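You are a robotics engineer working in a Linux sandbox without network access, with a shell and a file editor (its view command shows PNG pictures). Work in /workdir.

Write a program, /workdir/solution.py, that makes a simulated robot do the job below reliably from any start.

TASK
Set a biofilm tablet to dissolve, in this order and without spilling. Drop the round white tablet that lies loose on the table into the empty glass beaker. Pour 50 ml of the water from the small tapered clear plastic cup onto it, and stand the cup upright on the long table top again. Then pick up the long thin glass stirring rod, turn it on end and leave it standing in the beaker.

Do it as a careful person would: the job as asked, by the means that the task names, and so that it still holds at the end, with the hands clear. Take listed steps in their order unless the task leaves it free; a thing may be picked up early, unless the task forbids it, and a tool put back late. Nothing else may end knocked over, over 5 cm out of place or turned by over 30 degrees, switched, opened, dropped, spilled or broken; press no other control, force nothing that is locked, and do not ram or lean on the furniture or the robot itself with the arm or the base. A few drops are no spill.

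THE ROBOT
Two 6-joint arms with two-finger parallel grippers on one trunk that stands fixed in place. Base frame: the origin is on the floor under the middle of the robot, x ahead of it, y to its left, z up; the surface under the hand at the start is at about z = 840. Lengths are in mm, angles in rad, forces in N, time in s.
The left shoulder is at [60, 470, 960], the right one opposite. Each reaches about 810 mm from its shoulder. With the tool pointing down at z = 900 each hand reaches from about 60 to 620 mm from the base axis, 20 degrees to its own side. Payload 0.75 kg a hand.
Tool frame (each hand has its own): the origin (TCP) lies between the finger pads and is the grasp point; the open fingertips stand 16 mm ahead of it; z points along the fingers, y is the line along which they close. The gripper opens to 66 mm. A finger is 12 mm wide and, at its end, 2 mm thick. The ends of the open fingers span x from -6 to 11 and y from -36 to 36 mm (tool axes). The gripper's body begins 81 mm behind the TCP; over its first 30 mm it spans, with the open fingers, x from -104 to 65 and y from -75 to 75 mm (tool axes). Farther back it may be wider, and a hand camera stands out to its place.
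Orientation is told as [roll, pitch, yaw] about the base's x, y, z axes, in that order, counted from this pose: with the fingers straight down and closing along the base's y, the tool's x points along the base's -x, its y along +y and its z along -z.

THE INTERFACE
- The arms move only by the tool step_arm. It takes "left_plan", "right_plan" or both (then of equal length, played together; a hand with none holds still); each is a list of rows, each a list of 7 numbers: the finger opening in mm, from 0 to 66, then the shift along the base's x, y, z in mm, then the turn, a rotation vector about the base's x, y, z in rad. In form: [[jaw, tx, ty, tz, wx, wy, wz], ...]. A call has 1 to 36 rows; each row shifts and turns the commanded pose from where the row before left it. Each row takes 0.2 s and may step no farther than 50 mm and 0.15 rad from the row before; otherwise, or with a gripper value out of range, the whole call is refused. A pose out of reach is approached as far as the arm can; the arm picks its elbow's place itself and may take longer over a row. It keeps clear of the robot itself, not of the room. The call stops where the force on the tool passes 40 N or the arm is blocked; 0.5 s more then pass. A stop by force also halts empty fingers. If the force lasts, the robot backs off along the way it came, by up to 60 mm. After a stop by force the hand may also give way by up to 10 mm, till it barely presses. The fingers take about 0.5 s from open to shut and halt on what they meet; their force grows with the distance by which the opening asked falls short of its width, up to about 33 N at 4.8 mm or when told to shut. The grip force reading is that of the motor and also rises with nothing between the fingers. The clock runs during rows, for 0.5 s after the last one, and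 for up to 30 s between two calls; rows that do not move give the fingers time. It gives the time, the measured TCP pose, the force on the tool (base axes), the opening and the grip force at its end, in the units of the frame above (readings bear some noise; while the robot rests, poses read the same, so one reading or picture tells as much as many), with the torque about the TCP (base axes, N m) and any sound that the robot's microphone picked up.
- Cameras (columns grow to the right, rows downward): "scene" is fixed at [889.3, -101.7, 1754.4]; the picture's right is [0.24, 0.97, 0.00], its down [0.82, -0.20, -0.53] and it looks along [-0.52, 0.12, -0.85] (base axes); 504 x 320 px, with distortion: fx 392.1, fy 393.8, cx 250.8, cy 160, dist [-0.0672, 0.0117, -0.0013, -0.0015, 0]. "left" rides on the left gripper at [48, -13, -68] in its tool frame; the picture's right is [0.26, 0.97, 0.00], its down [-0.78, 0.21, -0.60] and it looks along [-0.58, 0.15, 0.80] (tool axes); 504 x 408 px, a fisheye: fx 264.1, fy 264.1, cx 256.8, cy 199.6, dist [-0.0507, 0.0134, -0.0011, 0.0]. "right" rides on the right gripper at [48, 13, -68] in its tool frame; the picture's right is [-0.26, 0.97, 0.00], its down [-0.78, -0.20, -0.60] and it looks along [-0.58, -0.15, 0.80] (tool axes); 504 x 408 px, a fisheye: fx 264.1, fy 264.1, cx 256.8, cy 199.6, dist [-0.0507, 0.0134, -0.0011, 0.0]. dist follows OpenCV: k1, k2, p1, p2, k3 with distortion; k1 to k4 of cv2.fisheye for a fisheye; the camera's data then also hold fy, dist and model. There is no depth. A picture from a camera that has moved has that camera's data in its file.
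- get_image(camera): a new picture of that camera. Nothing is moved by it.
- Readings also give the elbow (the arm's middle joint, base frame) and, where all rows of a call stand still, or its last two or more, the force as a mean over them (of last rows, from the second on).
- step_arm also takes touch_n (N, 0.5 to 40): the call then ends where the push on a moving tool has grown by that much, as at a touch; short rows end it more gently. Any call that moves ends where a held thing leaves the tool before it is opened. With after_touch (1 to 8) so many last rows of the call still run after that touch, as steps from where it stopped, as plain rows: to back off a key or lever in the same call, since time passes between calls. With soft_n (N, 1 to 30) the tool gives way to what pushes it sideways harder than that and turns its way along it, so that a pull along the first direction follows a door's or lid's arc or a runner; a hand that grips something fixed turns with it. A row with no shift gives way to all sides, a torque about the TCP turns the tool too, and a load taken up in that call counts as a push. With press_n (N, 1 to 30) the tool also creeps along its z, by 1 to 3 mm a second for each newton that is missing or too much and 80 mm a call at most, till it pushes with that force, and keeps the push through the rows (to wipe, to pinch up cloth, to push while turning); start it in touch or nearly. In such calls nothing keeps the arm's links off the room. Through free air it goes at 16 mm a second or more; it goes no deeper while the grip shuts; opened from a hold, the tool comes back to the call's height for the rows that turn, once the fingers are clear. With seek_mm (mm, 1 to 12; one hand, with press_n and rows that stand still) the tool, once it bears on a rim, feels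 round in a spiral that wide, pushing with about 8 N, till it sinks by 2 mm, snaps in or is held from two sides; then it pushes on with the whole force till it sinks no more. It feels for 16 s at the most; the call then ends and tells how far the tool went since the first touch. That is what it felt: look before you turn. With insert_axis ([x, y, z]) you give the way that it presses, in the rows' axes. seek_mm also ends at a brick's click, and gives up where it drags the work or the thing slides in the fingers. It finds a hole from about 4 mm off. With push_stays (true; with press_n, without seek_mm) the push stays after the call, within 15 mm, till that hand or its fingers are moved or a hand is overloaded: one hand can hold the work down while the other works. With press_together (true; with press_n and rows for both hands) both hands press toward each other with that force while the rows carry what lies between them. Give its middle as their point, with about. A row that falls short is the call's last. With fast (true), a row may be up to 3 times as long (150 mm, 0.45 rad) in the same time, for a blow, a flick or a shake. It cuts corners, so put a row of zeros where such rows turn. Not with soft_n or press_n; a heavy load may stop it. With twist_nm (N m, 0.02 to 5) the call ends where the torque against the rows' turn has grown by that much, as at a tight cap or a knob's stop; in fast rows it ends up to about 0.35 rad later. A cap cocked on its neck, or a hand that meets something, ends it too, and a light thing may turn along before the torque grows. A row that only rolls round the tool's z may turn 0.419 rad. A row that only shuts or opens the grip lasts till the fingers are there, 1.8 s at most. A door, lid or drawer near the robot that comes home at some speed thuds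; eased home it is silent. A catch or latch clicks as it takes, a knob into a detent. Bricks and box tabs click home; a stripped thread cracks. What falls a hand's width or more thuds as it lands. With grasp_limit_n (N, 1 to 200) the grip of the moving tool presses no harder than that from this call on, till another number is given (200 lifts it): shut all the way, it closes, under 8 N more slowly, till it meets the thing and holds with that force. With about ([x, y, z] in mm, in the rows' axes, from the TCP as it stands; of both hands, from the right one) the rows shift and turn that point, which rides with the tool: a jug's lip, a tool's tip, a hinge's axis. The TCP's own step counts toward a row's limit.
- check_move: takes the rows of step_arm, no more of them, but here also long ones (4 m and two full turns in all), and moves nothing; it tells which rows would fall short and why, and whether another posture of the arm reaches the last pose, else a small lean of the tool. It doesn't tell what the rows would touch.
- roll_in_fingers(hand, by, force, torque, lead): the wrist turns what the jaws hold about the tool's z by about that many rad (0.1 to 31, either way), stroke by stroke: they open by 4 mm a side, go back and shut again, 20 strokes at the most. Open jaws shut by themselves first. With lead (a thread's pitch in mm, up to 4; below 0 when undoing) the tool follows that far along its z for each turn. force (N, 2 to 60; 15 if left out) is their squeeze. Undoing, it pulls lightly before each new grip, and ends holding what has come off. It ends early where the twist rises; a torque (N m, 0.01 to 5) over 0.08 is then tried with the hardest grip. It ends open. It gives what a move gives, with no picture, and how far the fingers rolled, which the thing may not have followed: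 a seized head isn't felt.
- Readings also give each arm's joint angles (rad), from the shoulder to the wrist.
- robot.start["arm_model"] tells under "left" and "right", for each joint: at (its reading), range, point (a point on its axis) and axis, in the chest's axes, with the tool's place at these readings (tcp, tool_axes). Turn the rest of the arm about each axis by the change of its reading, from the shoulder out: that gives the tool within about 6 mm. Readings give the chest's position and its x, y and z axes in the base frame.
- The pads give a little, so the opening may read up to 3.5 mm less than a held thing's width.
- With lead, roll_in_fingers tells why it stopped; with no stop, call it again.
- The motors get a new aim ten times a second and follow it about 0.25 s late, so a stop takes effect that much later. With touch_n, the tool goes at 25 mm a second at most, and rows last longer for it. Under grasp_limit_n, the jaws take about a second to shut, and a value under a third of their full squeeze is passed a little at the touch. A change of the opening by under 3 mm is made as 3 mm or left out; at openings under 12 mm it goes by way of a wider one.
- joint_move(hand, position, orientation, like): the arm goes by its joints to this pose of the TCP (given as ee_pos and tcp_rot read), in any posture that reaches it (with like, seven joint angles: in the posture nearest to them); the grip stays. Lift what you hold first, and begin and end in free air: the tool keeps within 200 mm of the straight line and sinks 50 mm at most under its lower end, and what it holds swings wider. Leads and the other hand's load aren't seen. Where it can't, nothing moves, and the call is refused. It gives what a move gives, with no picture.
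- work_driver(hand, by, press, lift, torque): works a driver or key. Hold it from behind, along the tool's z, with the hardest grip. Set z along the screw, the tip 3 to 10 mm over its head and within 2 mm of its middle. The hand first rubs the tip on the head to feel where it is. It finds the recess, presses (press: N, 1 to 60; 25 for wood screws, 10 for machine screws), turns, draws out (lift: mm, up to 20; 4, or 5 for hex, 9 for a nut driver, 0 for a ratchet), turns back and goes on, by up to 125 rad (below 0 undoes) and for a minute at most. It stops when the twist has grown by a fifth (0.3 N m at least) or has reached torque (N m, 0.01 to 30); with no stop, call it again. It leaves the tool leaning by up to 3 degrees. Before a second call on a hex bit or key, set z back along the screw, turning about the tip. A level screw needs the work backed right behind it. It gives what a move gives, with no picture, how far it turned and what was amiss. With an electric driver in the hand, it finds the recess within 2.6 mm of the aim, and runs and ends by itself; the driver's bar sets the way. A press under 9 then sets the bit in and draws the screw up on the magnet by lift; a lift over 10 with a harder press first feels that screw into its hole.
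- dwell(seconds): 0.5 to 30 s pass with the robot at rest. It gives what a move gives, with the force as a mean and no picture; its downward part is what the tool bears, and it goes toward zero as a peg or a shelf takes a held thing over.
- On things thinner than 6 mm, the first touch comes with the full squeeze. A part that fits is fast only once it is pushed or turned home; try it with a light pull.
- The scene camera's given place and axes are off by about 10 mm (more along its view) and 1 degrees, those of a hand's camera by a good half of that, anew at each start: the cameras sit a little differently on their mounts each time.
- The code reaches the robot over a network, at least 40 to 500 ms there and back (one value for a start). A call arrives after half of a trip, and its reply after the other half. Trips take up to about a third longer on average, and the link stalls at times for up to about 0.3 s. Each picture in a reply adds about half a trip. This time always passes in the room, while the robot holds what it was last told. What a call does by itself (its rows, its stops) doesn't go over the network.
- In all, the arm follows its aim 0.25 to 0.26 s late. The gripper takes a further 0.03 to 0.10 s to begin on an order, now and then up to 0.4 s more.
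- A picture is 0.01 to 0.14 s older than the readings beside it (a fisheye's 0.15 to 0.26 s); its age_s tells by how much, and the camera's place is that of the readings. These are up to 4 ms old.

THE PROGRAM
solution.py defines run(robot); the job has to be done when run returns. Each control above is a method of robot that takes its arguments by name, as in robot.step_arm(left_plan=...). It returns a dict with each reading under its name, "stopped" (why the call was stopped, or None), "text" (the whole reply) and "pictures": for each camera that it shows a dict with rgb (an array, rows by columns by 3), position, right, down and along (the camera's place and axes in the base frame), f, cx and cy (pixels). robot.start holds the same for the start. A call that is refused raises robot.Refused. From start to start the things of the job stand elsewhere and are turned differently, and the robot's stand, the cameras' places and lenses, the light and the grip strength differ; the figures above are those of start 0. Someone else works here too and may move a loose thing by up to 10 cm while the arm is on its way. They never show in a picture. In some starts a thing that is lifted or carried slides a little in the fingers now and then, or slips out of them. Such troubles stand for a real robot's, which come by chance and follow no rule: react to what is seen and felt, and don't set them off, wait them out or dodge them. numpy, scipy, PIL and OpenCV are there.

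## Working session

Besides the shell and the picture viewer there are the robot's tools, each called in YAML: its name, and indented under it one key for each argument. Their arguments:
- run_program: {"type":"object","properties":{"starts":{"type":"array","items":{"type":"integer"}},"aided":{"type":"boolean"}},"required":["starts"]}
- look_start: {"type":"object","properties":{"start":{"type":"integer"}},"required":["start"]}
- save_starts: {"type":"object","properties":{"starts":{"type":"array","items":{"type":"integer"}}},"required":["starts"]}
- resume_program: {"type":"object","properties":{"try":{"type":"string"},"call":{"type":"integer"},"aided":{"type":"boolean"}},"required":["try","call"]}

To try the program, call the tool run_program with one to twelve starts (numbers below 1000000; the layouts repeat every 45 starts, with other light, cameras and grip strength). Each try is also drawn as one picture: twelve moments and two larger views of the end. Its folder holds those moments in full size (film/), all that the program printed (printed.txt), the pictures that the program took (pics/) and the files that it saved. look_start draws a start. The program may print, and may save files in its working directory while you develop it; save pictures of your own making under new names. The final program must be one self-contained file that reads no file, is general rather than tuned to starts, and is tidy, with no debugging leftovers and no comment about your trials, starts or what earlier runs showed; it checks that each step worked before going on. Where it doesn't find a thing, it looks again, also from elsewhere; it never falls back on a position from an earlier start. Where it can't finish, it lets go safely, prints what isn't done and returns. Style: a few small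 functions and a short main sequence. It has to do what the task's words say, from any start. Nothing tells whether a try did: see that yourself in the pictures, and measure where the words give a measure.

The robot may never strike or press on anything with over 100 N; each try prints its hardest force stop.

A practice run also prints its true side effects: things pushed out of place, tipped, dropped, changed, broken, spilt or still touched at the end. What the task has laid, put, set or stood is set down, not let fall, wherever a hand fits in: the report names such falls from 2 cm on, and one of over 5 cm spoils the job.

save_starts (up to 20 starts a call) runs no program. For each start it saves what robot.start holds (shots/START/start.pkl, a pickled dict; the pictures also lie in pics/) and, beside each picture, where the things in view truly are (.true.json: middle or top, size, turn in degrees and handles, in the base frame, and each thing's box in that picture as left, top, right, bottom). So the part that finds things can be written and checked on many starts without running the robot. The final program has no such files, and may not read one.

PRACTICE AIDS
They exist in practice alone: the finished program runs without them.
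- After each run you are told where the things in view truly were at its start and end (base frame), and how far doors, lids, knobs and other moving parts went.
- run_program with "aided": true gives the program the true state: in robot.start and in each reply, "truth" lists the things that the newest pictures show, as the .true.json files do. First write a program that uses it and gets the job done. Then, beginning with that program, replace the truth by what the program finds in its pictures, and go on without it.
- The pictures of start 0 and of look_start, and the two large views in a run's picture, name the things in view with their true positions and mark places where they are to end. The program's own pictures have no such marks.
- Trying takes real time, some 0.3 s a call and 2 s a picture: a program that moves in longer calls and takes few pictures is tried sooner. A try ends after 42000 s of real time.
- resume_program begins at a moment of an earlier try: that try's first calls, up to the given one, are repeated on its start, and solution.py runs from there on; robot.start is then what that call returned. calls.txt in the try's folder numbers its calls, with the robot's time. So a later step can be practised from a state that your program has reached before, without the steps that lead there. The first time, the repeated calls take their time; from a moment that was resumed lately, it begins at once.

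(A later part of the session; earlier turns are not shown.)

View /workdir/v/a.png

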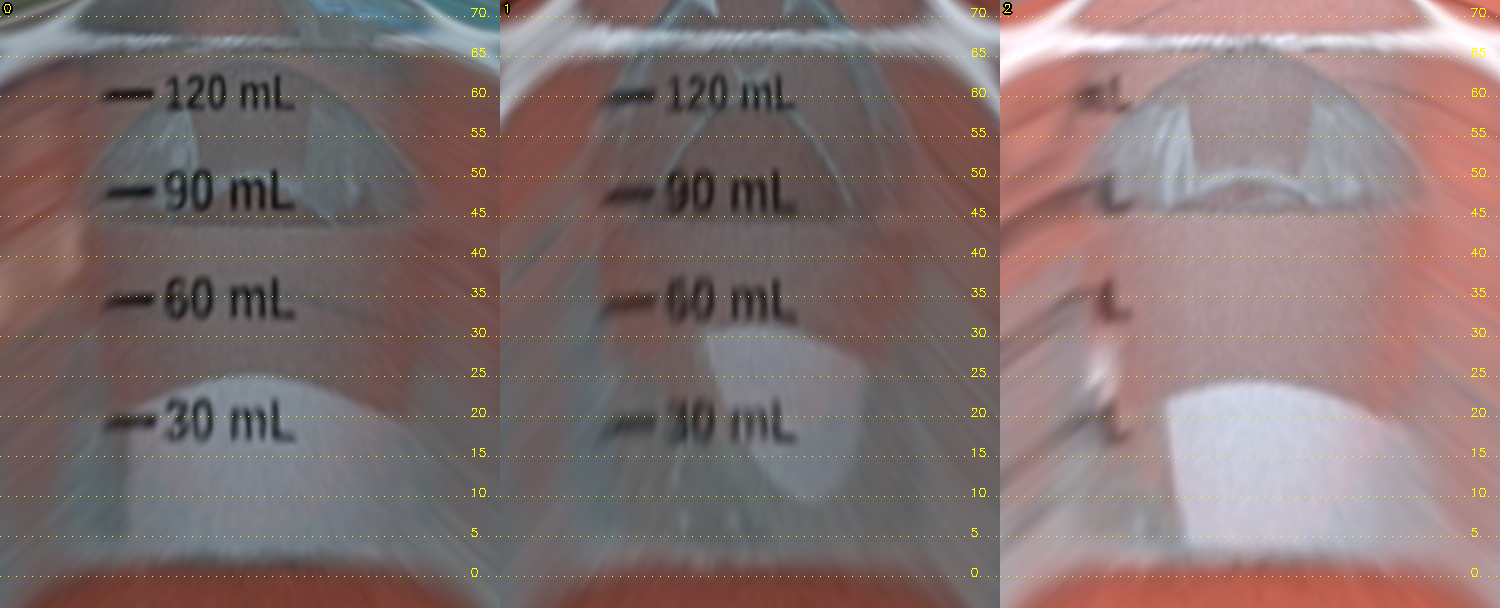

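```bash
cd /workdir; ls; ls parts dev; cat parts/p1.py
```

```text
dev
parts
pics
runs
shots
solution.py
start0
v
dev:
dv.py
explore.py
explore2.py
hook.py
kin.py
lib.py
mont.py

parts:
p1.py
p2.py
survey.py
"""Drop a tablet into a beaker, pour 50 ml of water on it and stand a stirring rod in it.

The arms read their poses some degrees wrong, so every hand picture is placed by the seams
between the table's planks, and the pictures together calibrate the arm. Things are found
and approached in those pictures. Lengths are in mm, angles in rad.
"""
from collections import namedtuple
from functools import cached_property
from itertools import product

import cv2
import numpy as np
from numpy.linalg import norm
from scipy import ndimage
from scipy.optimize import brentq, least_squares
from scipy.spatial.transform import Rotation

DEG = np.pi / 180
X, Y, Z = np.eye(3)

# The table and the things: radius at the foot, radius at the top, height.
Shape = namedtuple("Shape", "name foot top height")
TABLET = Shape("tablet", 25.0, 24.0, 20.0)
BEAKER = Shape("beaker", 34.0, 34.7, 94.0)
CUP = Shape("cup", 21.5, 29.0, 67.0)
ROD_LENGTH, ROD_RADIUS = 250.0, 3.5
TABLE_Z, PLANK = 840.0, 88.0
WORK_AREA = np.array([[190.0, -660.0], [740.0, 600.0]])
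DOSE_ML = 50.0

# The arm. A posture is: waist, shoulder, elbow, forearm roll, wrist pitch, wrist roll.
UPPER_ARM, CRANK, FOREARM, HAND = 305.85, 0.196, 300.0, 199.7
JOINT_LOW = np.array([-2.9, -1.7, 0.42, -1.3, -1.75, -2.95])
JOINT_HIGH = np.array([2.9, 1.19, 2.9, 1.3, 2.12, 2.95])
TOOL_IN_HAND = np.array([[0.0, 0, 1], [0, 1, 0], [-1, 0, 0]])
TOOL_DOWN = np.diag([-1.0, 1, -1])
OPEN = 66.0
# Spread of: joint offsets, sag of three joints, camera turn, camera shift, shoulder x and z.
ERROR_SPREAD = np.r_[np.array([1.5, 1.5, 2, 3.5, 3, 1, 0.5, 1.5, 0.7, 0.3, 0.3, 0.7]) * DEG,
                     1.5, 1.5, 1.5, 20, 10]
PLAY = np.r_[[0.2 * DEG] * 3, [1.3] * 3]


class Trouble(Exception):
    """A step cannot be carried out."""


# ---------------------------------------------------------------- geometry

def turn(rotvec):
    return Rotation.from_rotvec(rotvec).as_matrix()


def turn_between(new, old):
    return Rotation.from_matrix(new @ np.swapaxes(old, -1, -2)).as_rotvec()


def unit(v):
    return v / (norm(v, axis=-1, keepdims=True) + 1e-12)


def heading(angle):
    return np.stack([np.cos(angle), np.sin(angle), np.zeros_like(angle)], -1)


def compass(count):
    return heading(np.arange(count) * 2 * np.pi / count)


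def lattice(*axes):
    return np.stack(np.meshgrid(*axes, indexing="ij"), -1).reshape(-1, len(axes)).astype(float)


def pick(image, uv):
    """Values of a one-channel image at fractional (column, row) places."""
    return ndimage.map_coordinates(image, [uv[..., 1], uv[..., 0]], order=1, mode="nearest")


def disc(size):
    return cv2.getStructuringElement(cv2.MORPH_ELLIPSE, (size, size))


# ---------------------------------------------------------------- pictures

class View:
    """A hand camera's picture, with the camera's place and axes."""

    def __init__(self, picture):
        self.rgb = np.asarray(picture["rgb"], np.float32)
        self.focus = np.array([picture["f"], picture["fy"]])
        self.centre = np.array([picture["cx"], picture["cy"]])
        self.lens = np.r_[np.asarray(picture["dist"])[::-1], 1]
        self.place = np.array(picture["position"], float)
        self.axes = np.array([picture[key] for key in ("right", "down", "along")], float).T

    def pixels(self, points):
        local = (points - self.place) @ self.axes
        off_axis = norm(local[..., :2], axis=-1, keepdims=True) + 1e-9
        angle = np.arctan2(off_axis, local[..., 2:])
        radius = angle * np.polyval(self.lens, np.minimum(angle, 2) ** 2)
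        return local[..., :2] / off_axis * radius * self.focus + self.centre

    def rays(self, uv):
        """Directions through pixels, in the camera's axes."""
        flat = (uv - self.centre) / self.focus
        angle = radius = norm(flat, axis=-1, keepdims=True) + 1e-9
        for _ in range(8):
            angle = radius / np.polyval(self.lens, angle ** 2)
        return np.concatenate([flat / radius * np.sin(angle), np.cos(angle)], -1)

    def at(self, image, points):
        return pick(image, self.pixels(points))

    @cached_property
    def wood(self):
        """Where the red table top shows."""
        red, green, blue = cv2.split(cv2.GaussianBlur(self.rgb, (0, 0), 1))
        return (red - np.maximum(green, blue)) / (red + 40) > 0.27

    @cached_property
    def wood_colour(self):
        return np.median(self.rgb[self.wood] if self.wood.any() else self.rgb[:, 250], axis=0)

    @cached_property
    def light(self):
        """Logarithm of each colour's brightness against the table's."""
        floor = 0.1 * self.wood_colour[0]
        return np.log((self.rgb + floor) / (self.wood_colour + floor))

    @cached_property
    def pale(self):
        """0 on the table, about 1 on what is white or grey, between them on glass."""
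        tint = np.log(self.wood_colour + 0.1 * self.wood_colour[0])
        weights = np.float32([-1, 0.5, 0.5])
        return self.light @ weights / max(-tint @ weights, 0.2)

    @cached_property
    def clear(self):
        """1 where neither the robot nor the lens's edge is in the way."""
        dark = (self.rgb.max(2) < 0.45 * self.wood_colour[0]).astype(np.uint8)
        dark = cv2.morphologyEx(dark, cv2.MORPH_OPEN, disc(9))
        dark[[0, -1]] = dark[:, [0, -1]] = 1
        return 1 - cv2.dilate(dark, disc(7)).astype(np.float32)


def seam_rays(view):
    """Rays through the dark lines on the table, and the normals of their planes of sight."""
    ridges = []
    for scale in (1.2, 3.0):
        dx, dy, xx, xy, yy = (ndimage.gaussian_filter(view.light[..., 0], scale, order=order)
                              for order in ((0, 1), (1, 0), (0, 2), (1, 1), (2, 0)))
        angle = np.arctan2(2 * xy, xx - yy) / 2
        bend = np.maximum((xx + yy) / 2 + np.hypot((xx - yy) / 2, xy), 1e-6)
        offset = -(dx * np.cos(angle) + dy * np.sin(angle)) / bend
        ridges.append((bend * scale ** 2, offset, angle, np.full_like(bend, 2.5 * scale + 1)))
    depth, offset, angle, width = np.where(ridges[0][0] > ridges[1][0], *ridges)
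    on = (depth > 0.05) & (abs(offset) < 0.5)
    across = heading(angle[on])[:, :2]
    uv = np.argwhere(on)[:, ::-1] + across * offset[on, None]
    rays = view.rays(uv)
    normals = unit(np.cross(rays, view.rays(uv + across[:, ::-1] * [1, -1])))
    keep = (rays @ view.axes[2] < -0.15) & (abs(normals @ view.axes[1]) < 0.25)
    keep &= view.place[0] + rays @ view.axes[0] * (TABLE_Z - view.place[2]) / (rays @ view.axes[2]) < 950
    for side in (-1, 1):
        keep &= pick(view.wood.astype(float), uv + side * across * width[on, None]) > 0.9
    return rays[keep], normals[keep]


def seam_misses(place, axes, rays, seam_x):
    """Angles by which the rays miss the nearest seam; one seam runs along y at seam_x."""
    ahead, rise, height = rays @ axes[0], rays @ axes[2], place[..., 2:] - TABLE_Z
    hit = place[..., :1] - ahead * height / np.minimum(rise, -0.02)
    reach = seam_x + np.round((hit - seam_x) / PLANK) * PLANK - place[..., :1]
    return (ahead * height + rise * reach) / np.hypot(height, reach)


def search_seams(view, rays, normals):
    """From a rough camera pose: the pose that lines the seams up, and the x of a seam."""
    fit = least_squares(lambda w: np.r_[normals @ (turn(w) @ view.axes)[1] / 0.03, w / 0.06],
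                        np.zeros(3), loss="cauchy")
    options = []
    for pitch, lift in product(np.arange(-9, 9.1, 0.5), range(-30, 31, 3)):
        axes, place = turn(Y * pitch * DEG) @ turn(fit.x) @ view.axes, view.place + lift * Z
        hit = place[0] - rays @ axes[0] * (place[2] - TABLE_Z) / np.minimum(rays @ axes[2], -0.02)
        wave = np.exp(2j * np.pi * hit / PLANK).mean()
        options.append((abs(wave) - 2e-5 * lift ** 2 - 2e-4 * pitch ** 2,
                        place, axes, np.angle(wave) * PLANK / (2 * np.pi)))
    return max(options, key=lambda option: option[0])[1:]


def fit_seams(place, axes, rays, seam_x):
    """The camera pose that the seams give and the weight it deserves, or None."""
    def misses(d):
        seams = seam_misses(place + d[3:], turn(d[:3]) @ axes, rays, seam_x)
        return np.r_[seams / 0.004, d / PLAY / 15]

    change = np.zeros(6)
    for tolerance in (8, 2, 0.5):
        fit = least_squares(misses, change, loss="cauchy", f_scale=tolerance, x_scale=PLAY)
        change = fit.x
    good = abs(fit.fun[:-6]) < 1
    if good.sum() < max(60, 0.4 * len(rays)):
        return None
    knowledge = fit.jac[:-6].T @ fit.jac[:-6] * min(1, 300 / good.sum())
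    weight = np.linalg.inv(np.linalg.inv(knowledge + np.diag(1e-6 / PLAY ** 2)) + np.diag(PLAY ** 2))
    return place + change[3:], turn(change[:3]) @ axes, np.linalg.cholesky((weight + weight.T) / 2).T


def fingertip_outline(gap):
    """Points on the edges of both fingertips that a hand camera sees, in the tool frame."""
    back, front = np.array([-3.45, 0.35, 16]), np.array([6.55, 0.35, 16])
    share = np.linspace(0.1, 1, 10)[:, None]
    edges = np.r_[np.linspace(back, front, 12)[2:-2], back + share * [-6.1, 1.4, -20],
                  front + [0, 1.1, 0] + share * [4.3, 8.0, -20]] + Y * gap / 2
    return np.r_[edges, edges * [1, -1, 1]]


def fit_mount(view, side, gap):
    """The camera's place and axes in the tool frame, from where it sees the fingertips."""
    place = np.array([48, 12.5 * side, -68.3])
    axes = np.array([[-0.2574 * side, -0.7748, -0.5774],
                     [0.9663, -0.2071 * side, -0.1529 * side],
                     [-0.0011 * side, -0.5973, 0.8020]])
    red, wood = cv2.resize(view.rgb[..., 0], None, fx=2, fy=2), view.wood_colour[0]
    dark = red < (wood + np.median(red[(red > 15) & (red < 0.45 * wood)])) / 2.1
    dark = cv2.morphologyEx(dark.astype(np.uint8), cv2.MORPH_OPEN, disc(9))
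    distance = ndimage.distance_transform_edt(1 - dark) - ndimage.distance_transform_edt(dark)
    distance = ndimage.gaussian_filter(distance, 1) / 2
    view.place, view.axes = place, axes

    def misses(shift, roll=0.0):
        points = (fingertip_outline(gap) - place - shift) @ turn(Z * roll) + place
        return pick(distance, view.pixels(points) * 2 + 0.5)

    shifts = lattice(*[range(-20, 21, 2)] * 3)
    shift = shifts[np.minimum(abs(misses(shifts[:, None])), 10).mean(1).argmin()]
    fit = least_squares(lambda d: np.r_[misses(d[:3], d[3] * DEG), d[3] / 2], np.r_[shift, 0],
                        loss="cauchy")
    if np.median(abs(fit.fun)) > 0.6:
        return None
    return place + fit.x[:3], turn(Z * fit.x[3] * DEG) @ axes


# ---------------------------------------------------------------- the arms

def hand_pose(postures):
    """The TCP's place, from the shoulder, and the tool's axes for one posture or many."""
    waist, shoulder, elbow, twist, pitch, roll = np.moveaxis(postures[..., None], -2, 0)
    base = turn(Z * waist)
    upper = base @ turn(Y * (shoulder + CRANK))
    fore = base @ turn(Y * (shoulder + elbow - np.pi / 2))
    hand = fore @ turn(X * twist) @ turn(Y * pitch) @ turn(X * roll)
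    return UPPER_ARM * upper[..., 2] + FOREARM * fore[..., 0] + HAND * hand[..., 0], hand @ TOOL_IN_HAND


def to_polar(posture):
    """A posture as: waist, the TCP's radius and height, forearm roll, dip, wrist roll."""
    waist, shoulder, elbow, twist, pitch, roll = posture
    dips = np.array([CRANK, elbow, elbow + pitch]) + shoulder - np.pi / 2
    links = np.array([UPPER_ARM, FOREARM, HAND])
    return np.array([waist, links @ np.cos(dips), -links @ np.sin(dips), twist, dips[2], roll])


def from_polar(polar):
    waist, radius, height, twist, dip, roll = polar
    out, up = radius - HAND * np.cos(dip), height + HAND * np.sin(dip)
    stretch = (out ** 2 + up ** 2 - UPPER_ARM ** 2 - FOREARM ** 2) / (2 * UPPER_ARM * FOREARM)
    bend = np.arccos(np.clip(stretch, -0.99, 0.99))
    lean = np.arctan2(out, up) - np.arctan2(FOREARM * np.sin(bend), UPPER_ARM + FOREARM * np.cos(bend))
    return np.array([waist, lean - CRANK, bend + CRANK, twist, dip - lean - bend + np.pi / 2, roll])


def friction_lag(posture):
    """How far each joint rests from its aim after turning backward (row 0) or forward (row 1)."""
    lifting = 0.45 + to_polar(posture)[1] / 285
    return np.array([[0.13, lifting, 0.85, 0, 0.42, 0.22], [-0.13, 0.22, -0.05, 0, -0.2, -0.22]]) * DEG


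class Arm:
    """One arm with its gripper and camera. It learns its own errors from its pictures."""

    def __init__(self, robot, name):
        self.robot, self.name, self.side = robot, name, 1 if name == "right" else -1
        self.signs = np.array([self.side, 1, 1, self.side, 1, self.side])
        self.shoulder = np.add(robot.start["chest position"], robot.start["arm_model"][name]["point"][1])
        self.errors, self.drift, self.fixes = np.zeros(len(ERROR_SPREAD)), np.zeros(6), []
        self.mount = self.seam_x = None
        self.trim, self.jaw = np.zeros((2, 6)), OPEN
        self.read(robot.start)
        self.aim = self.posture

    def read(self, reply):
        self.posture = np.delete(reply[f"{self.name}_joint angles"], 2) * self.signs
        self.gap = reply[f"{self.name}_finger_gap"]

    def camera_pose(self, postures, errors):
        """Where the camera truly is at these readings, if the arm has these errors."""
        _, shoulder, elbow, _, pitch, _ = np.moveaxis(postures, -1, 0)
        upper, fore, hand = np.sin(shoulder + CRANK), np.sin(shoulder + elbow), np.sin(shoulder + elbow + pitch)
        loads = np.stack([0.54 * upper + 0.4 * fore + 0.11 * hand, 0.8 * fore + 0.22 * hand, hand], -1)
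        true = postures + errors[:6]
        true[..., [1, 2, 4]] += errors[6:9] * loads
        place, axes = hand_pose(true)
        place = place + self.shoulder + [errors[15], 0, errors[16]] + axes @ (self.mount[0] + errors[12:15])
        return place, axes @ turn(errors[9:12]) @ self.mount[1]

    def tool_pose(self, postures=None):
        """The TCP's true place and the tool's true axes, now or at other readings."""
        place, axes = self.camera_pose(self.posture if postures is None else postures, self.errors)
        axes = turn(self.drift[:3]) @ axes @ self.mount[1].T
        return place + self.drift[3:] - axes @ self.mount[0], axes

    def to_room(self, points, posture=None):
        place, axes = self.tool_pose(posture)
        return place + points @ axes.T

    def to_tool(self, points):
        place, axes = self.tool_pose()
        return (points - place) @ axes

    def calibrate(self, fix):
        """Fit the arm's errors to all camera poses that the seams have given."""
        self.fixes.append((self.posture, *fix))
        postures, places, axes, weights = map(np.array, zip(*self.fixes))

        def misses(errors):
            place, ax = self.camera_pose(postures, errors)
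            return np.einsum("nij,nj->ni", weights, np.c_[turn_between(axes, ax), places - place])

        self.errors = least_squares(lambda e: np.r_[misses(e).ravel(), e / ERROR_SPREAD], self.errors,
                                    loss="soft_l1", f_scale=3, x_scale=ERROR_SPREAD, ftol=1e-4).x
        self.drift = PLAY ** 2 * (weights[-1].T @ misses(self.errors)[-1])

    def look(self):
        """Take a picture and work out truly from where it was taken."""
        view = View(self.robot.get_image(camera=self.name)["pictures"][self.name])
        self.mount = self.mount or fit_mount(view, self.side, self.gap)
        if self.mount is None:
            return None
        self.set_camera(view)
        rays, normals = seam_rays(view)
        place, axes = view.place, view.axes
        if len(rays) > (200 if len(self.fixes) < 3 else 60):
            if len(self.fixes) < 3:
                place, axes, seam_x = search_seams(view, rays, normals)
                self.seam_x = self.seam_x if self.fixes else seam_x
                place = place + X * ((self.seam_x - seam_x + PLANK / 2) % PLANK - PLANK / 2)
            fix = fit_seams(place, axes, rays, self.seam_x)
            if fix and (len(self.fixes) < 4 or norm(fix[0] - view.place) < 15):
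                self.calibrate(fix)
                self.set_camera(view)
        return view

    def set_camera(self, view):
        place, axes = self.tool_pose()
        view.place, view.axes = place + axes @ self.mount[0], axes @ self.mount[1]

    def outward(self, place):
        """The level direction from the shoulder to a place."""
        return unit((place - self.shoulder) * [1, 1, 0])

    def solve(self, target, dip, roll=0.0, point=np.zeros(3), axes=None):
        """The posture that brings a point of the tool to the target, or None.

        The fingers point away from the shoulder, dip below the level and roll about their
        length, which keeps the wrist calm; or, near to that, they take the given axes."""
        tilt = turn(Y * dip) @ turn(X * roll) @ TOOL_IN_HAND
        lever, way = tilt @ point, target - self.shoulder
        radius = np.hypot(way[0], way[1])
        swing = np.arcsin(np.clip(lever[1] / radius, -1, 1))
        waist = np.arctan2(way[1], way[0]) - swing
        posture = from_polar([waist, radius * np.cos(swing) - lever[0], way[2] - lever[2], 0, dip, roll])
        weights = np.array([1, 1, 1, 300, 300, 10 if axes is None else 300, 15])
        axes = turn(Z * waist) @ tilt if axes is None else axes
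        for _ in range(7):
            trials = posture + np.r_[np.zeros((1, 6)), 1e-4 * np.eye(6)]
            places, turns = self.tool_pose(trials)
            misses = np.c_[places + turns @ point - target, turn_between(turns, axes), trials[:, 3]] * weights
            step = np.linalg.lstsq((misses[1:] - misses[0]).T / 1e-4, -misses[0], rcond=None)[0]
            posture = posture + step / max(1, abs(step).max() / 0.3)
            if abs(step).max() < 1e-3:
                return posture if np.all((posture > JOINT_LOW) & (posture < JOINT_HIGH)) else None
        return None

    def jump(self, posture):
        """Go to a posture by the joints; afterwards the arm's aim is known exactly."""
        place, axes = hand_pose(posture)
        self.read(self.robot.joint_move(
            hand=self.name, position=(place + self.shoulder).tolist(),
            orientation=Rotation.from_matrix(axes @ TOOL_DOWN).as_euler("xyz").tolist(),
            like=np.insert(posture * self.signs, 2, 0).tolist()))
        self.aim = posture

    def send(self, aims, **options):
        """Play a row for each aim; tell whether the arm got through them all."""
        for first in range(0, len(aims), 36):
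            batch = np.array([self.aim, *aims[first:first + 36]])
            places, axes = hand_pose(batch)
            rows = np.c_[np.full(len(batch) - 1, self.jaw), np.diff(places, axis=0),
                         turn_between(axes[1:], axes[:-1])]
            reply = self.robot.step_arm(**{f"{self.name}_plan": rows.tolist()}, **options)
            self.read(reply)
            self.aim = batch[-1]
            if reply["stopped"] or "out of reach" in reply["text"]:
                self.jump(self.posture - friction_lag(self.posture).mean(0))
                return False
        return True

    def follow(self, path):
        """Go along closely spaced postures, aiming ahead of the joints' friction."""
        aims, last, lag = [], self.posture, self.posture - self.aim
        trend, wanted, joints = np.full(6, -1), lag, np.arange(6)
        for posture in [*path, path[-1], path[-1]]:
            moved = abs(posture - last) > 0.0015
            trend, last = np.where(moved, posture > last, trend), np.where(moved, posture, last)
            wanted = np.where(trend < 0, wanted, (friction_lag(posture) + self.trim)[trend, joints])
            lag = lag + np.clip(wanted - lag, -0.016, 0.016)
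            aims.append(posture - lag)
        if not self.send(aims + [path[-1] - wanted]):
            return False
        learnt = np.flatnonzero(trend[:3] >= 0)
        self.trim[trend[learnt], learnt] += 0.7 * (self.posture - path[-1])[learnt]
        self.trim = np.clip(self.trim, -0.008, 0.008)
        return True

    def go(self, *postures, speed=110.0):
        """Move through postures in straight level-and-upright lines, easing in and out."""
        if any(posture is None for posture in postures):
            raise Trouble(f"a place is out of the {self.name} arm's reach")
        corners = np.array([to_polar(posture) for posture in (self.posture, *postures)])
        lengths = norm(np.diff(corners, axis=0) * [corners[:, 1].max(), 1, 1, 300, 250, 250], axis=1)
        marks = np.r_[0, np.cumsum(lengths + 1e-6)]
        count = int(marks[-1] / (0.2 * speed)) + 3
        pace = np.minimum(np.minimum(np.arange(count), np.arange(count)[::-1]) + 1, 3)
        stations = np.cumsum(pace) / pace.sum() * marks[-1]
        polar = np.transpose([np.interp(stations, marks, column) for column in corners.T])
        self.trim *= np.exp(-marks[-1] / 200)
        if not self.follow([from_polar(row) for row in polar]):
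            raise Trouble(f"the {self.name} arm was stopped on its way")

    def settle(self, posture, within=1.5):
        """Creep on until the readings agree with the posture."""
        for _ in range(3):
            if norm(hand_pose(self.posture)[0] - hand_pose(posture)[0]) < within:
                return
            self.go(posture, speed=40)

    def grip(self, jaw, force=200):
        self.jaw = jaw
        self.send([self.aim] * 5, grasp_limit_n=force)
```

```bash
cd /workdir; cat parts/p2.py; echo ------; cat parts/survey.py; echo ------; cat dev/hook.py; echo ------; cat dev/dv.py; echo -----; cat dev/mont.py; echo -----; cat dev/explore.py
```

```text
# ---------------------------------------------------------------- finding things

Rod = namedtuple("Rod", "middle along score")


def on_table(place):
    return np.array([place[0], place[1], TABLE_Z])


def around(place, reach):
    return np.array([place[:2] - reach, place[:2] + reach])


def top_view(view, images, area, cell, height):
    """The images as seen from above on a level plane; rows run along x, columns along y."""
    xs, ys = (np.arange(low, high, cell) for low, high in area.T)
    uv = view.pixels(lattice(xs, ys, [TABLE_Z + height])).reshape(len(xs), len(ys), 2).astype(np.float32)
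    return [cv2.remap(image, uv, None, cv2.INTER_LINEAR) for image in images]


def round_scores(view, shape, area, cell):
    """How well the outline of a round thing fits at each place: 0 for not, about 1 for fully."""
    margin = int((shape.top + 6) / cell) + 1
    padded = area + np.array([[-1], [1]]) * margin * cell
    images = [cv2.GaussianBlur(image, (0, 0), 0.7) for image in (view.light[..., 0], view.light[..., 2], view.pale)]
    red, blue, pale, clear = top_view(view, [*images, view.clear], padded, cell, shape.height)
    foot, foot_clear = top_view(view, [images[2], view.clear], padded, cell, 1)
    rows, columns = red.shape
    towards = [view.place[i] - area[0, i] - cell * np.arange(red.shape[i] - 2 * margin) for i in (0, 1)]

    def ring(image, radius):
        i, j = np.round(way[:2] * radius / cell).astype(int) + margin
        return image[i:rows - 2 * margin + i, j:columns - 2 * margin + j]

    def ridge(image):
        return ring(image, shape.top) - np.maximum(ring(image, shape.top - 3.5), ring(image, shape.top + 3.5))

    total = 0
    for way in compass(36):
        facing = np.float32(towards[0][:, None] * way[0] + towards[1] * way[1] > shape.foot)
        step = ring(foot, shape.foot - 2.5) - ring(foot, shape.foot + 2.5)
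        if shape is TABLET:
            edge = ring(blue, shape.top - 2) - ring(blue, shape.top + 2)
            white = np.minimum(ring(pale, shape.top / 2) - 0.5, ring(red, shape.top / 2) + 0.2) * 8
            fit = np.minimum(np.maximum(edge / 0.3, facing * step / 0.3), white)
        elif shape is CUP:
            fit = (ridge(blue) + np.clip(ridge(red), -1, 0)) / 0.12
        else:
            fit = np.maximum(ridge(-red) / 0.12, np.minimum(ridge(pale), ridge(-red) + 0.05) / 0.08)
        total += (np.tanh(np.maximum(fit, -0.3)) - 0.2) * ring(clear, shape.top)
        if shape is not TABLET:
            total += (np.tanh(step / 0.08) - 0.4) * facing * ring(foot_clear, shape.foot)
    return total / 36


def best_place(scores, area, cell):
    return on_table(area[0] + cell * np.array(np.unravel_index(scores.argmax(), scores.shape)))


def find_round(view, shape, area=WORK_AREA):
    """The middle of the thing's foot, and the score of the match."""
    scores = round_scores(view, shape, area, 1.4)
    near = around(best_place(scores, area, 1.4), 3)
    return best_place(round_scores(view, shape, near, 0.3), near, 0.3), scores.max()


def table_mosaic(views, points):
    """Paleness, brightness and whether seen at all, at points of the table; steep views count most."""
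    sums = np.zeros((3, *points.shape[:-1]), np.float32)
    for view in views:
        uv, way = view.pixels(points), view.place - points
        weight = np.maximum(unit(way)[..., 2] - 0.5, 0) * (300 / norm(way, axis=-1)) ** 3 * pick(view.clear, uv)
        images = [cv2.GaussianBlur(image, (0, 0), 0.6) for image in (view.pale, view.light[..., 1:].mean(2))]
        sums += weight * np.array([pick(images[0], uv), pick(images[1], uv), np.ones_like(weight)])
    return np.dstack([*(sums[:2] / (sums[2] + 1e-6)), sums[2] > 0.002]).astype(np.float32)


def rod_ridge(mosaic, gap, contrast=0.04):
    """Near 1 where a place is paler and brighter than those gap columns to both its sides."""
    left, right = np.roll(mosaic, gap, 1), np.roll(mosaic, -gap, 1)
    ridge = mosaic - np.maximum(left, right)
    seen = mosaic[..., 2] * left[..., 2] * right[..., 2]
    return np.clip(np.minimum(ridge[..., 0], ridge[..., 1]) / contrast, -0.3, 1) * seen + 0.3 * (1 - seen)


def find_rod(views, area=WORK_AREA):
    """The best match for the lying rod: a pale line of its length, seen from above."""
    cell, best = 2.0, Rod(None, None, -1)
    xs, ys = (np.arange(low, high, cell) for low, high in area.T)
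    mosaic = table_mosaic(views, lattice(xs, ys, [TABLE_Z + ROD_RADIUS]).reshape(len(xs), len(ys), 3))
    mosaic = cv2.GaussianBlur(mosaic, (0, 0), 0.6)
    middle, size = np.array(mosaic.shape[:2]) / 2, int(norm(mosaic.shape[:2]))
    for along in compass(240)[:120]:
        across = np.cross(Z, along)
        frame = np.array([across[1::-1], along[1::-1]]).T
        turned = cv2.warpAffine(mosaic, np.c_[frame, middle[::-1] - frame.sum(1) * size / 2], (size, size),
                                flags=cv2.INTER_LINEAR | cv2.WARP_INVERSE_MAP)
        scores = cv2.blur(rod_ridge(turned, 3), (1, int(ROD_LENGTH / cell)))
        if scores.max() > best.score:
            i, j = np.array(np.unravel_index(scores.argmax(), scores.shape)) - size / 2
            best = Rod(on_table(area[0] + cell * (middle + i * along[:2] + j * across[:2])), along, scores.max())
    return refine_rod(views, best)


def refine_rod(views, rod):
    """Fit the rod's line and ends finely, near a first guess."""
    lengths, offsets, options = np.arange(-184, 185, 2.0), np.arange(-22, 22.1, 0.5), []
    for angle in np.arange(-3, 3.1, 0.25) * DEG:
        along = turn(Z * angle) @ rod.along
        across = np.cross(Z, along)
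        points = rod.middle + ROD_RADIUS * Z + lengths[:, None, None] * along + offsets[:, None] * across
        strip = cv2.blur(table_mosaic(views, points), (9, 1))
        scores, sharp = (cv2.blur(rod_ridge(strip, 14, contrast), (1, 125))[62:-62, 18:-18] for contrast in (0.04, 0.2))
        i, j = np.unravel_index((scores + sharp).argmax(), scores.shape)
        middle = rod.middle + lengths[62 + i] * along + offsets[18 + j] * across
        options.append((scores[i, j] + sharp[i, j], Rod(middle, along, scores[i, j])))
    return max(options, key=lambda option: option[0])[1]
------


# Waist (inward), radius, height, dip and roll of the looks over an arm's half of the table.
HOME = (5, 270, 1120, 90, 0)
SURVEY = [(10, 270, 1110, 90, 10), (55, 440, 1090, 90, 55), (45, 600, 1070, 72, 20),
          (20, 450, 1100, 85, -40), (38, 420, 1030, 55, -55), (30, 380, 1020, 50, 60)]


def stance(arm, waist, radius, height, dip, roll):
    return from_polar([arm.side * waist * DEG, radius, height - arm.shoulder[2], 0, dip * DEG, arm.side * roll * DEG])
------


# DEV HOOK
import pickle as _pk, sys as _sys, os as _os
np.set_printoptions(suppress=True,precision=1,linewidth=200)
_look=Arm.look; _read=Arm.read; _n=[0]; _T=[0.0]; TRUTH={}
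def _note(reply):
    for t in reply.get('truth',[]) or []:
        TRUTH[t['name'].split()[-1]]=t
def _read2(self,reply):
    _read(self,reply); _T[0]=reply['time_s']; self.force=np.array(reply[self.name+'_wrist_force'])
    odd=[l for l in reply.get('text','').split('\n') if l and not l.startswith(('time_s','left_','right_','chest','left joints allow','right joints allow'))]
    if _T[0] and (reply.get('stopped') or odd): print('   !!',_T[0],self.name,reply.get('stopped'),odd,self.posture/DEG,self.force)
class _Spy:
    def __init__(s,r): s.r=r
    def get_image(s,**k):
        g=s.r.get_image(**k); _note(g); s.pic=g['pictures'][k['camera']]; return g
def _look2(self,*a,**k):
    r=self.robot; spy=self.robot=_Spy(r); nf=len(self.fixes)
    try: v=_look(self,*a,**k)
    finally: self.robot=r
    if v is None: return v
    f=_sys._getframe(1); tag=[]
    while f and len(tag)<3: tag.append(f.f_code.co_name); f=f.f_back
    pic=dict(spy.pic); pic['rgb']=cv2.imencode('.png',np.asarray(pic['rgb']))[1]
    _os.makedirs('views',exist_ok=True); v.n=_n[0]
    _pk.dump(dict(pic=pic,place=v.place,axes=v.axes,tool=self.tool_pose(),hand=self.name,gap=self.gap,posture=self.posture,aim=self.aim,tag=tag,t=_T[0],truth=dict(TRUTH),fixed=len(self.fixes)>nf,drift=self.drift,errors=self.errors,mount=self.mount,seam_x=self.seam_x),open('views/%03d.pkl'%_n[0],'wb')); _n[0]+=1
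    return v
Arm.look=_look2; Arm.read=_read2
------
import sys,os,glob,pickle,time
sys.path[:0]=['/workdir/dev']
from mont import mont
for _f in ('p1','p2','p3'):
    if os.path.exists(f'/workdir/parts/{_f}.py'): exec(compile(open(f'/workdir/parts/{_f}.py').read(),f'/workdir/parts/{_f}.py','exec'))
np.set_printoptions(suppress=True,precision=1,linewidth=200)
def load(f):
    d=pickle.load(open(f,'rb')); d['pic']['rgb']=cv2.imdecode(d['pic']['rgb'],1); v=View(d['pic']); v.place,v.axes=d['place'],d['axes']; v.d=d; v.f=f; v.hand=d['hand']; v.tag=d['tag']
    v.T={k:np.array(t['centre']) for k,t in d['truth'].items() if 'centre' in t}; return v
def views(run): return [load(f) for f in sorted(glob.glob(f'/workdir/runs/{run}/views/*.pkl'))]
def runs(pat): return sorted(os.path.basename(p) for p in glob.glob(f'/workdir/runs/{pat}'))
def bgr(v): return np.ascontiguousarray(v.rgb[...,::-1].astype(np.uint8))
def crop(v,P,half,zoom=2,curves=(),flip=True):
    c=np.round(v.pixels(np.asarray(P,float))).astype(int); im=cv2.getRectSubPix(bgr(v),(2*half+1,2*half+1),(float(c[0]),float(c[1])))
    im=cv2.resize(im,None,fx=zoom,fy=zoom,interpolation=cv2.INTER_CUBIC)
    for k,C in enumerate(curves):
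        for u in (v.pixels(C)-c+half+.5)*zoom-.5: cv2.circle(im,(int(round(u[0])),int(round(u[1]))),1,[(0,255,0),(255,255,0),(0,255,255),(255,0,255)][k%4],-1)
    return np.ascontiguousarray(im[::-1,::-1]) if flip else im
-----
import sys,cv2,numpy as np
def mont(files,out,cols=3,scale=1.0,labels=None):
    ims=[cv2.imread(f) if isinstance(f,str) else f for f in files]
    ims=[cv2.resize(i,None,fx=scale,fy=scale,interpolation=cv2.INTER_CUBIC if scale>1 else cv2.INTER_AREA) for i in ims]
    h=max(i.shape[0] for i in ims);w=max(i.shape[1] for i in ims)
    rows=(len(ims)+cols-1)//cols
    M=np.zeros((rows*h,cols*w,3),np.uint8)
    for k,i in enumerate(ims):
        if i.ndim==2:i=cv2.cvtColor(i,cv2.COLOR_GRAY2BGR)
        i=i.copy()
        l=labels[k] if labels else (files[k][-28:] if isinstance(files[k],str) else str(k))
        cv2.putText(i,str(l),(3,12),0,0.4,(0,0,0),3);cv2.putText(i,str(l),(3,12),0,0.4,(0,255,255),1)
        M[k//cols*h:k//cols*h+i.shape[0],k%cols*w:k%cols*w+i.shape[1]]=i
    cv2.imwrite(out,M)
if __name__=='__main__':
    mont(sys.argv[4:],sys.argv[1],int(sys.argv[2]),float(sys.argv[3]))
-----

def run(robot):
    _note(robot.start)
    arms=[Arm(robot,n) for n in('left','right')]
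    for a in arms: a.jump(stance(a,*HOME))
    for a in arms:
        for s in SURVEY: a.go(stance(a,*s),speed=160); a.look()
        a.go(stance(a,*HOME),speed=160)
    def near(n): 
        c=np.array(TRUTH[n]['centre']); c[2]=TABLE_Z
        return c,min(arms,key=lambda a:norm(a.shoulder-c))
    def at(a,p,dip):
        for d in range(dip,20,-5):
            q=a.solve(p,d*DEG)
            if q is not None: break
        a.go(q,speed=140); e=a.posture-q; print(a.name[0],np.round(a.tool_pose()[0]-p),end=' '); a.look()
    for n,L in [('cup',[(-30,150,70),(-60,110,55),(-55,80,50),(-55,150,50)]),('beaker',[(-30,170,65)]),('tablet',[(0,150,80)]),('rod',[(0,150,85)])]:
        c,a=near(n)
        for b,h,d in L: at(a,c+b*a.outward(c)+h*Z,d)
        a.go(stance(a,*HOME),speed=160)
    print()
    for a in arms: print(a.name,len(a.fixes),a.mount[0],a.errors[12:])
```

View /workdir/start0/pics/000_scene.png

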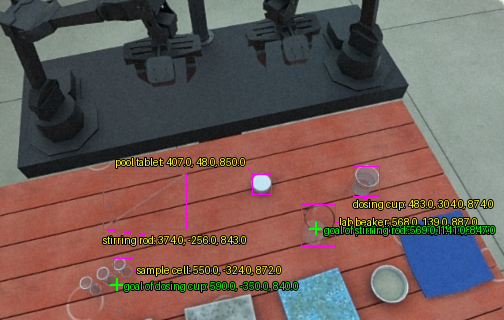

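```bash
cd /workdir; ls runs | tail -30; ls runs/009_start5; cat shots/0/pics/000_scene.true.json 2>/dev/null | head -c 3500; ls shots/0 shots/0/pics; nproc; free -g
```

```text
004_start0
005_start9
006_start1
006_start2
006_start24
007_start2
008_start2
009_start14
009_start16
009_start20
009_start28
009_start3
009_start35
009_start5
009_start8
010_start35
011_start35
calls.txt
film
film.png
pics
printed.txt
solution.py
views
{"time_s": 0.0, "things": [{"name": "pool tablet", "centre": [407.0, 48.0, 850.0], "size": [50.0, 49.0, 20.0], "yaw": -115.0, "tilt": 0, "foot_top_z": [840.0, 860.0], "box": [252, 174, 271, 194]}, {"name": "lab beaker", "centre": [568.0, 139.0, 887.0], "size": [75.0, 71.0, 95.0], "yaw": 52.0, "tilt": 0, "foot_top_z": [840.0, 935.0], "box": [301, 204, 335, 246]}, {"name": "dosing cup", "centre": [483.0, 304.0, 874.0], "size": [60.0, 60.0, 68.0], "yaw": -11.0, "tilt": 0, "foot_top_z": [840.0, 908.0], "box": [353, 166, 379, 196]}, {"name": "patio table", "top": [590.0, -350.0, 840.0], "size": [1780.0, 700.0], "yaw": -90.0}, {"name": "stirring rod", "centre": [374.0, -256.0, 843.0], "size": [250.0, 7.0, 7.0], "yaw": 114.0, "tilt": 0, "foot_top_z": [840.0, 847.0], "box": [103, 173, 186, 229]}, {"name": "sample cell", "centre": [550.0, -324.0, 872.0], "size": [27.0, 27.0, 64.0], "yaw": -90.0, "tilt": 0, "foot_top_z": [840.0, 904.0], "box": [113, 258, 133, 277]}]}shots/0:
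pics
start.pkl

shots/0/pics:
000_left.json
000_left.png
000_left.true.json
000_right.json
000_right.png
000_right.true.json
000_scene.json
000_scene.png
000_scene.true.json
2
               total        used        free      shared  buff/cache   available
Mem:               3           0           3           0           0           3
Swap:              0           0           0
```

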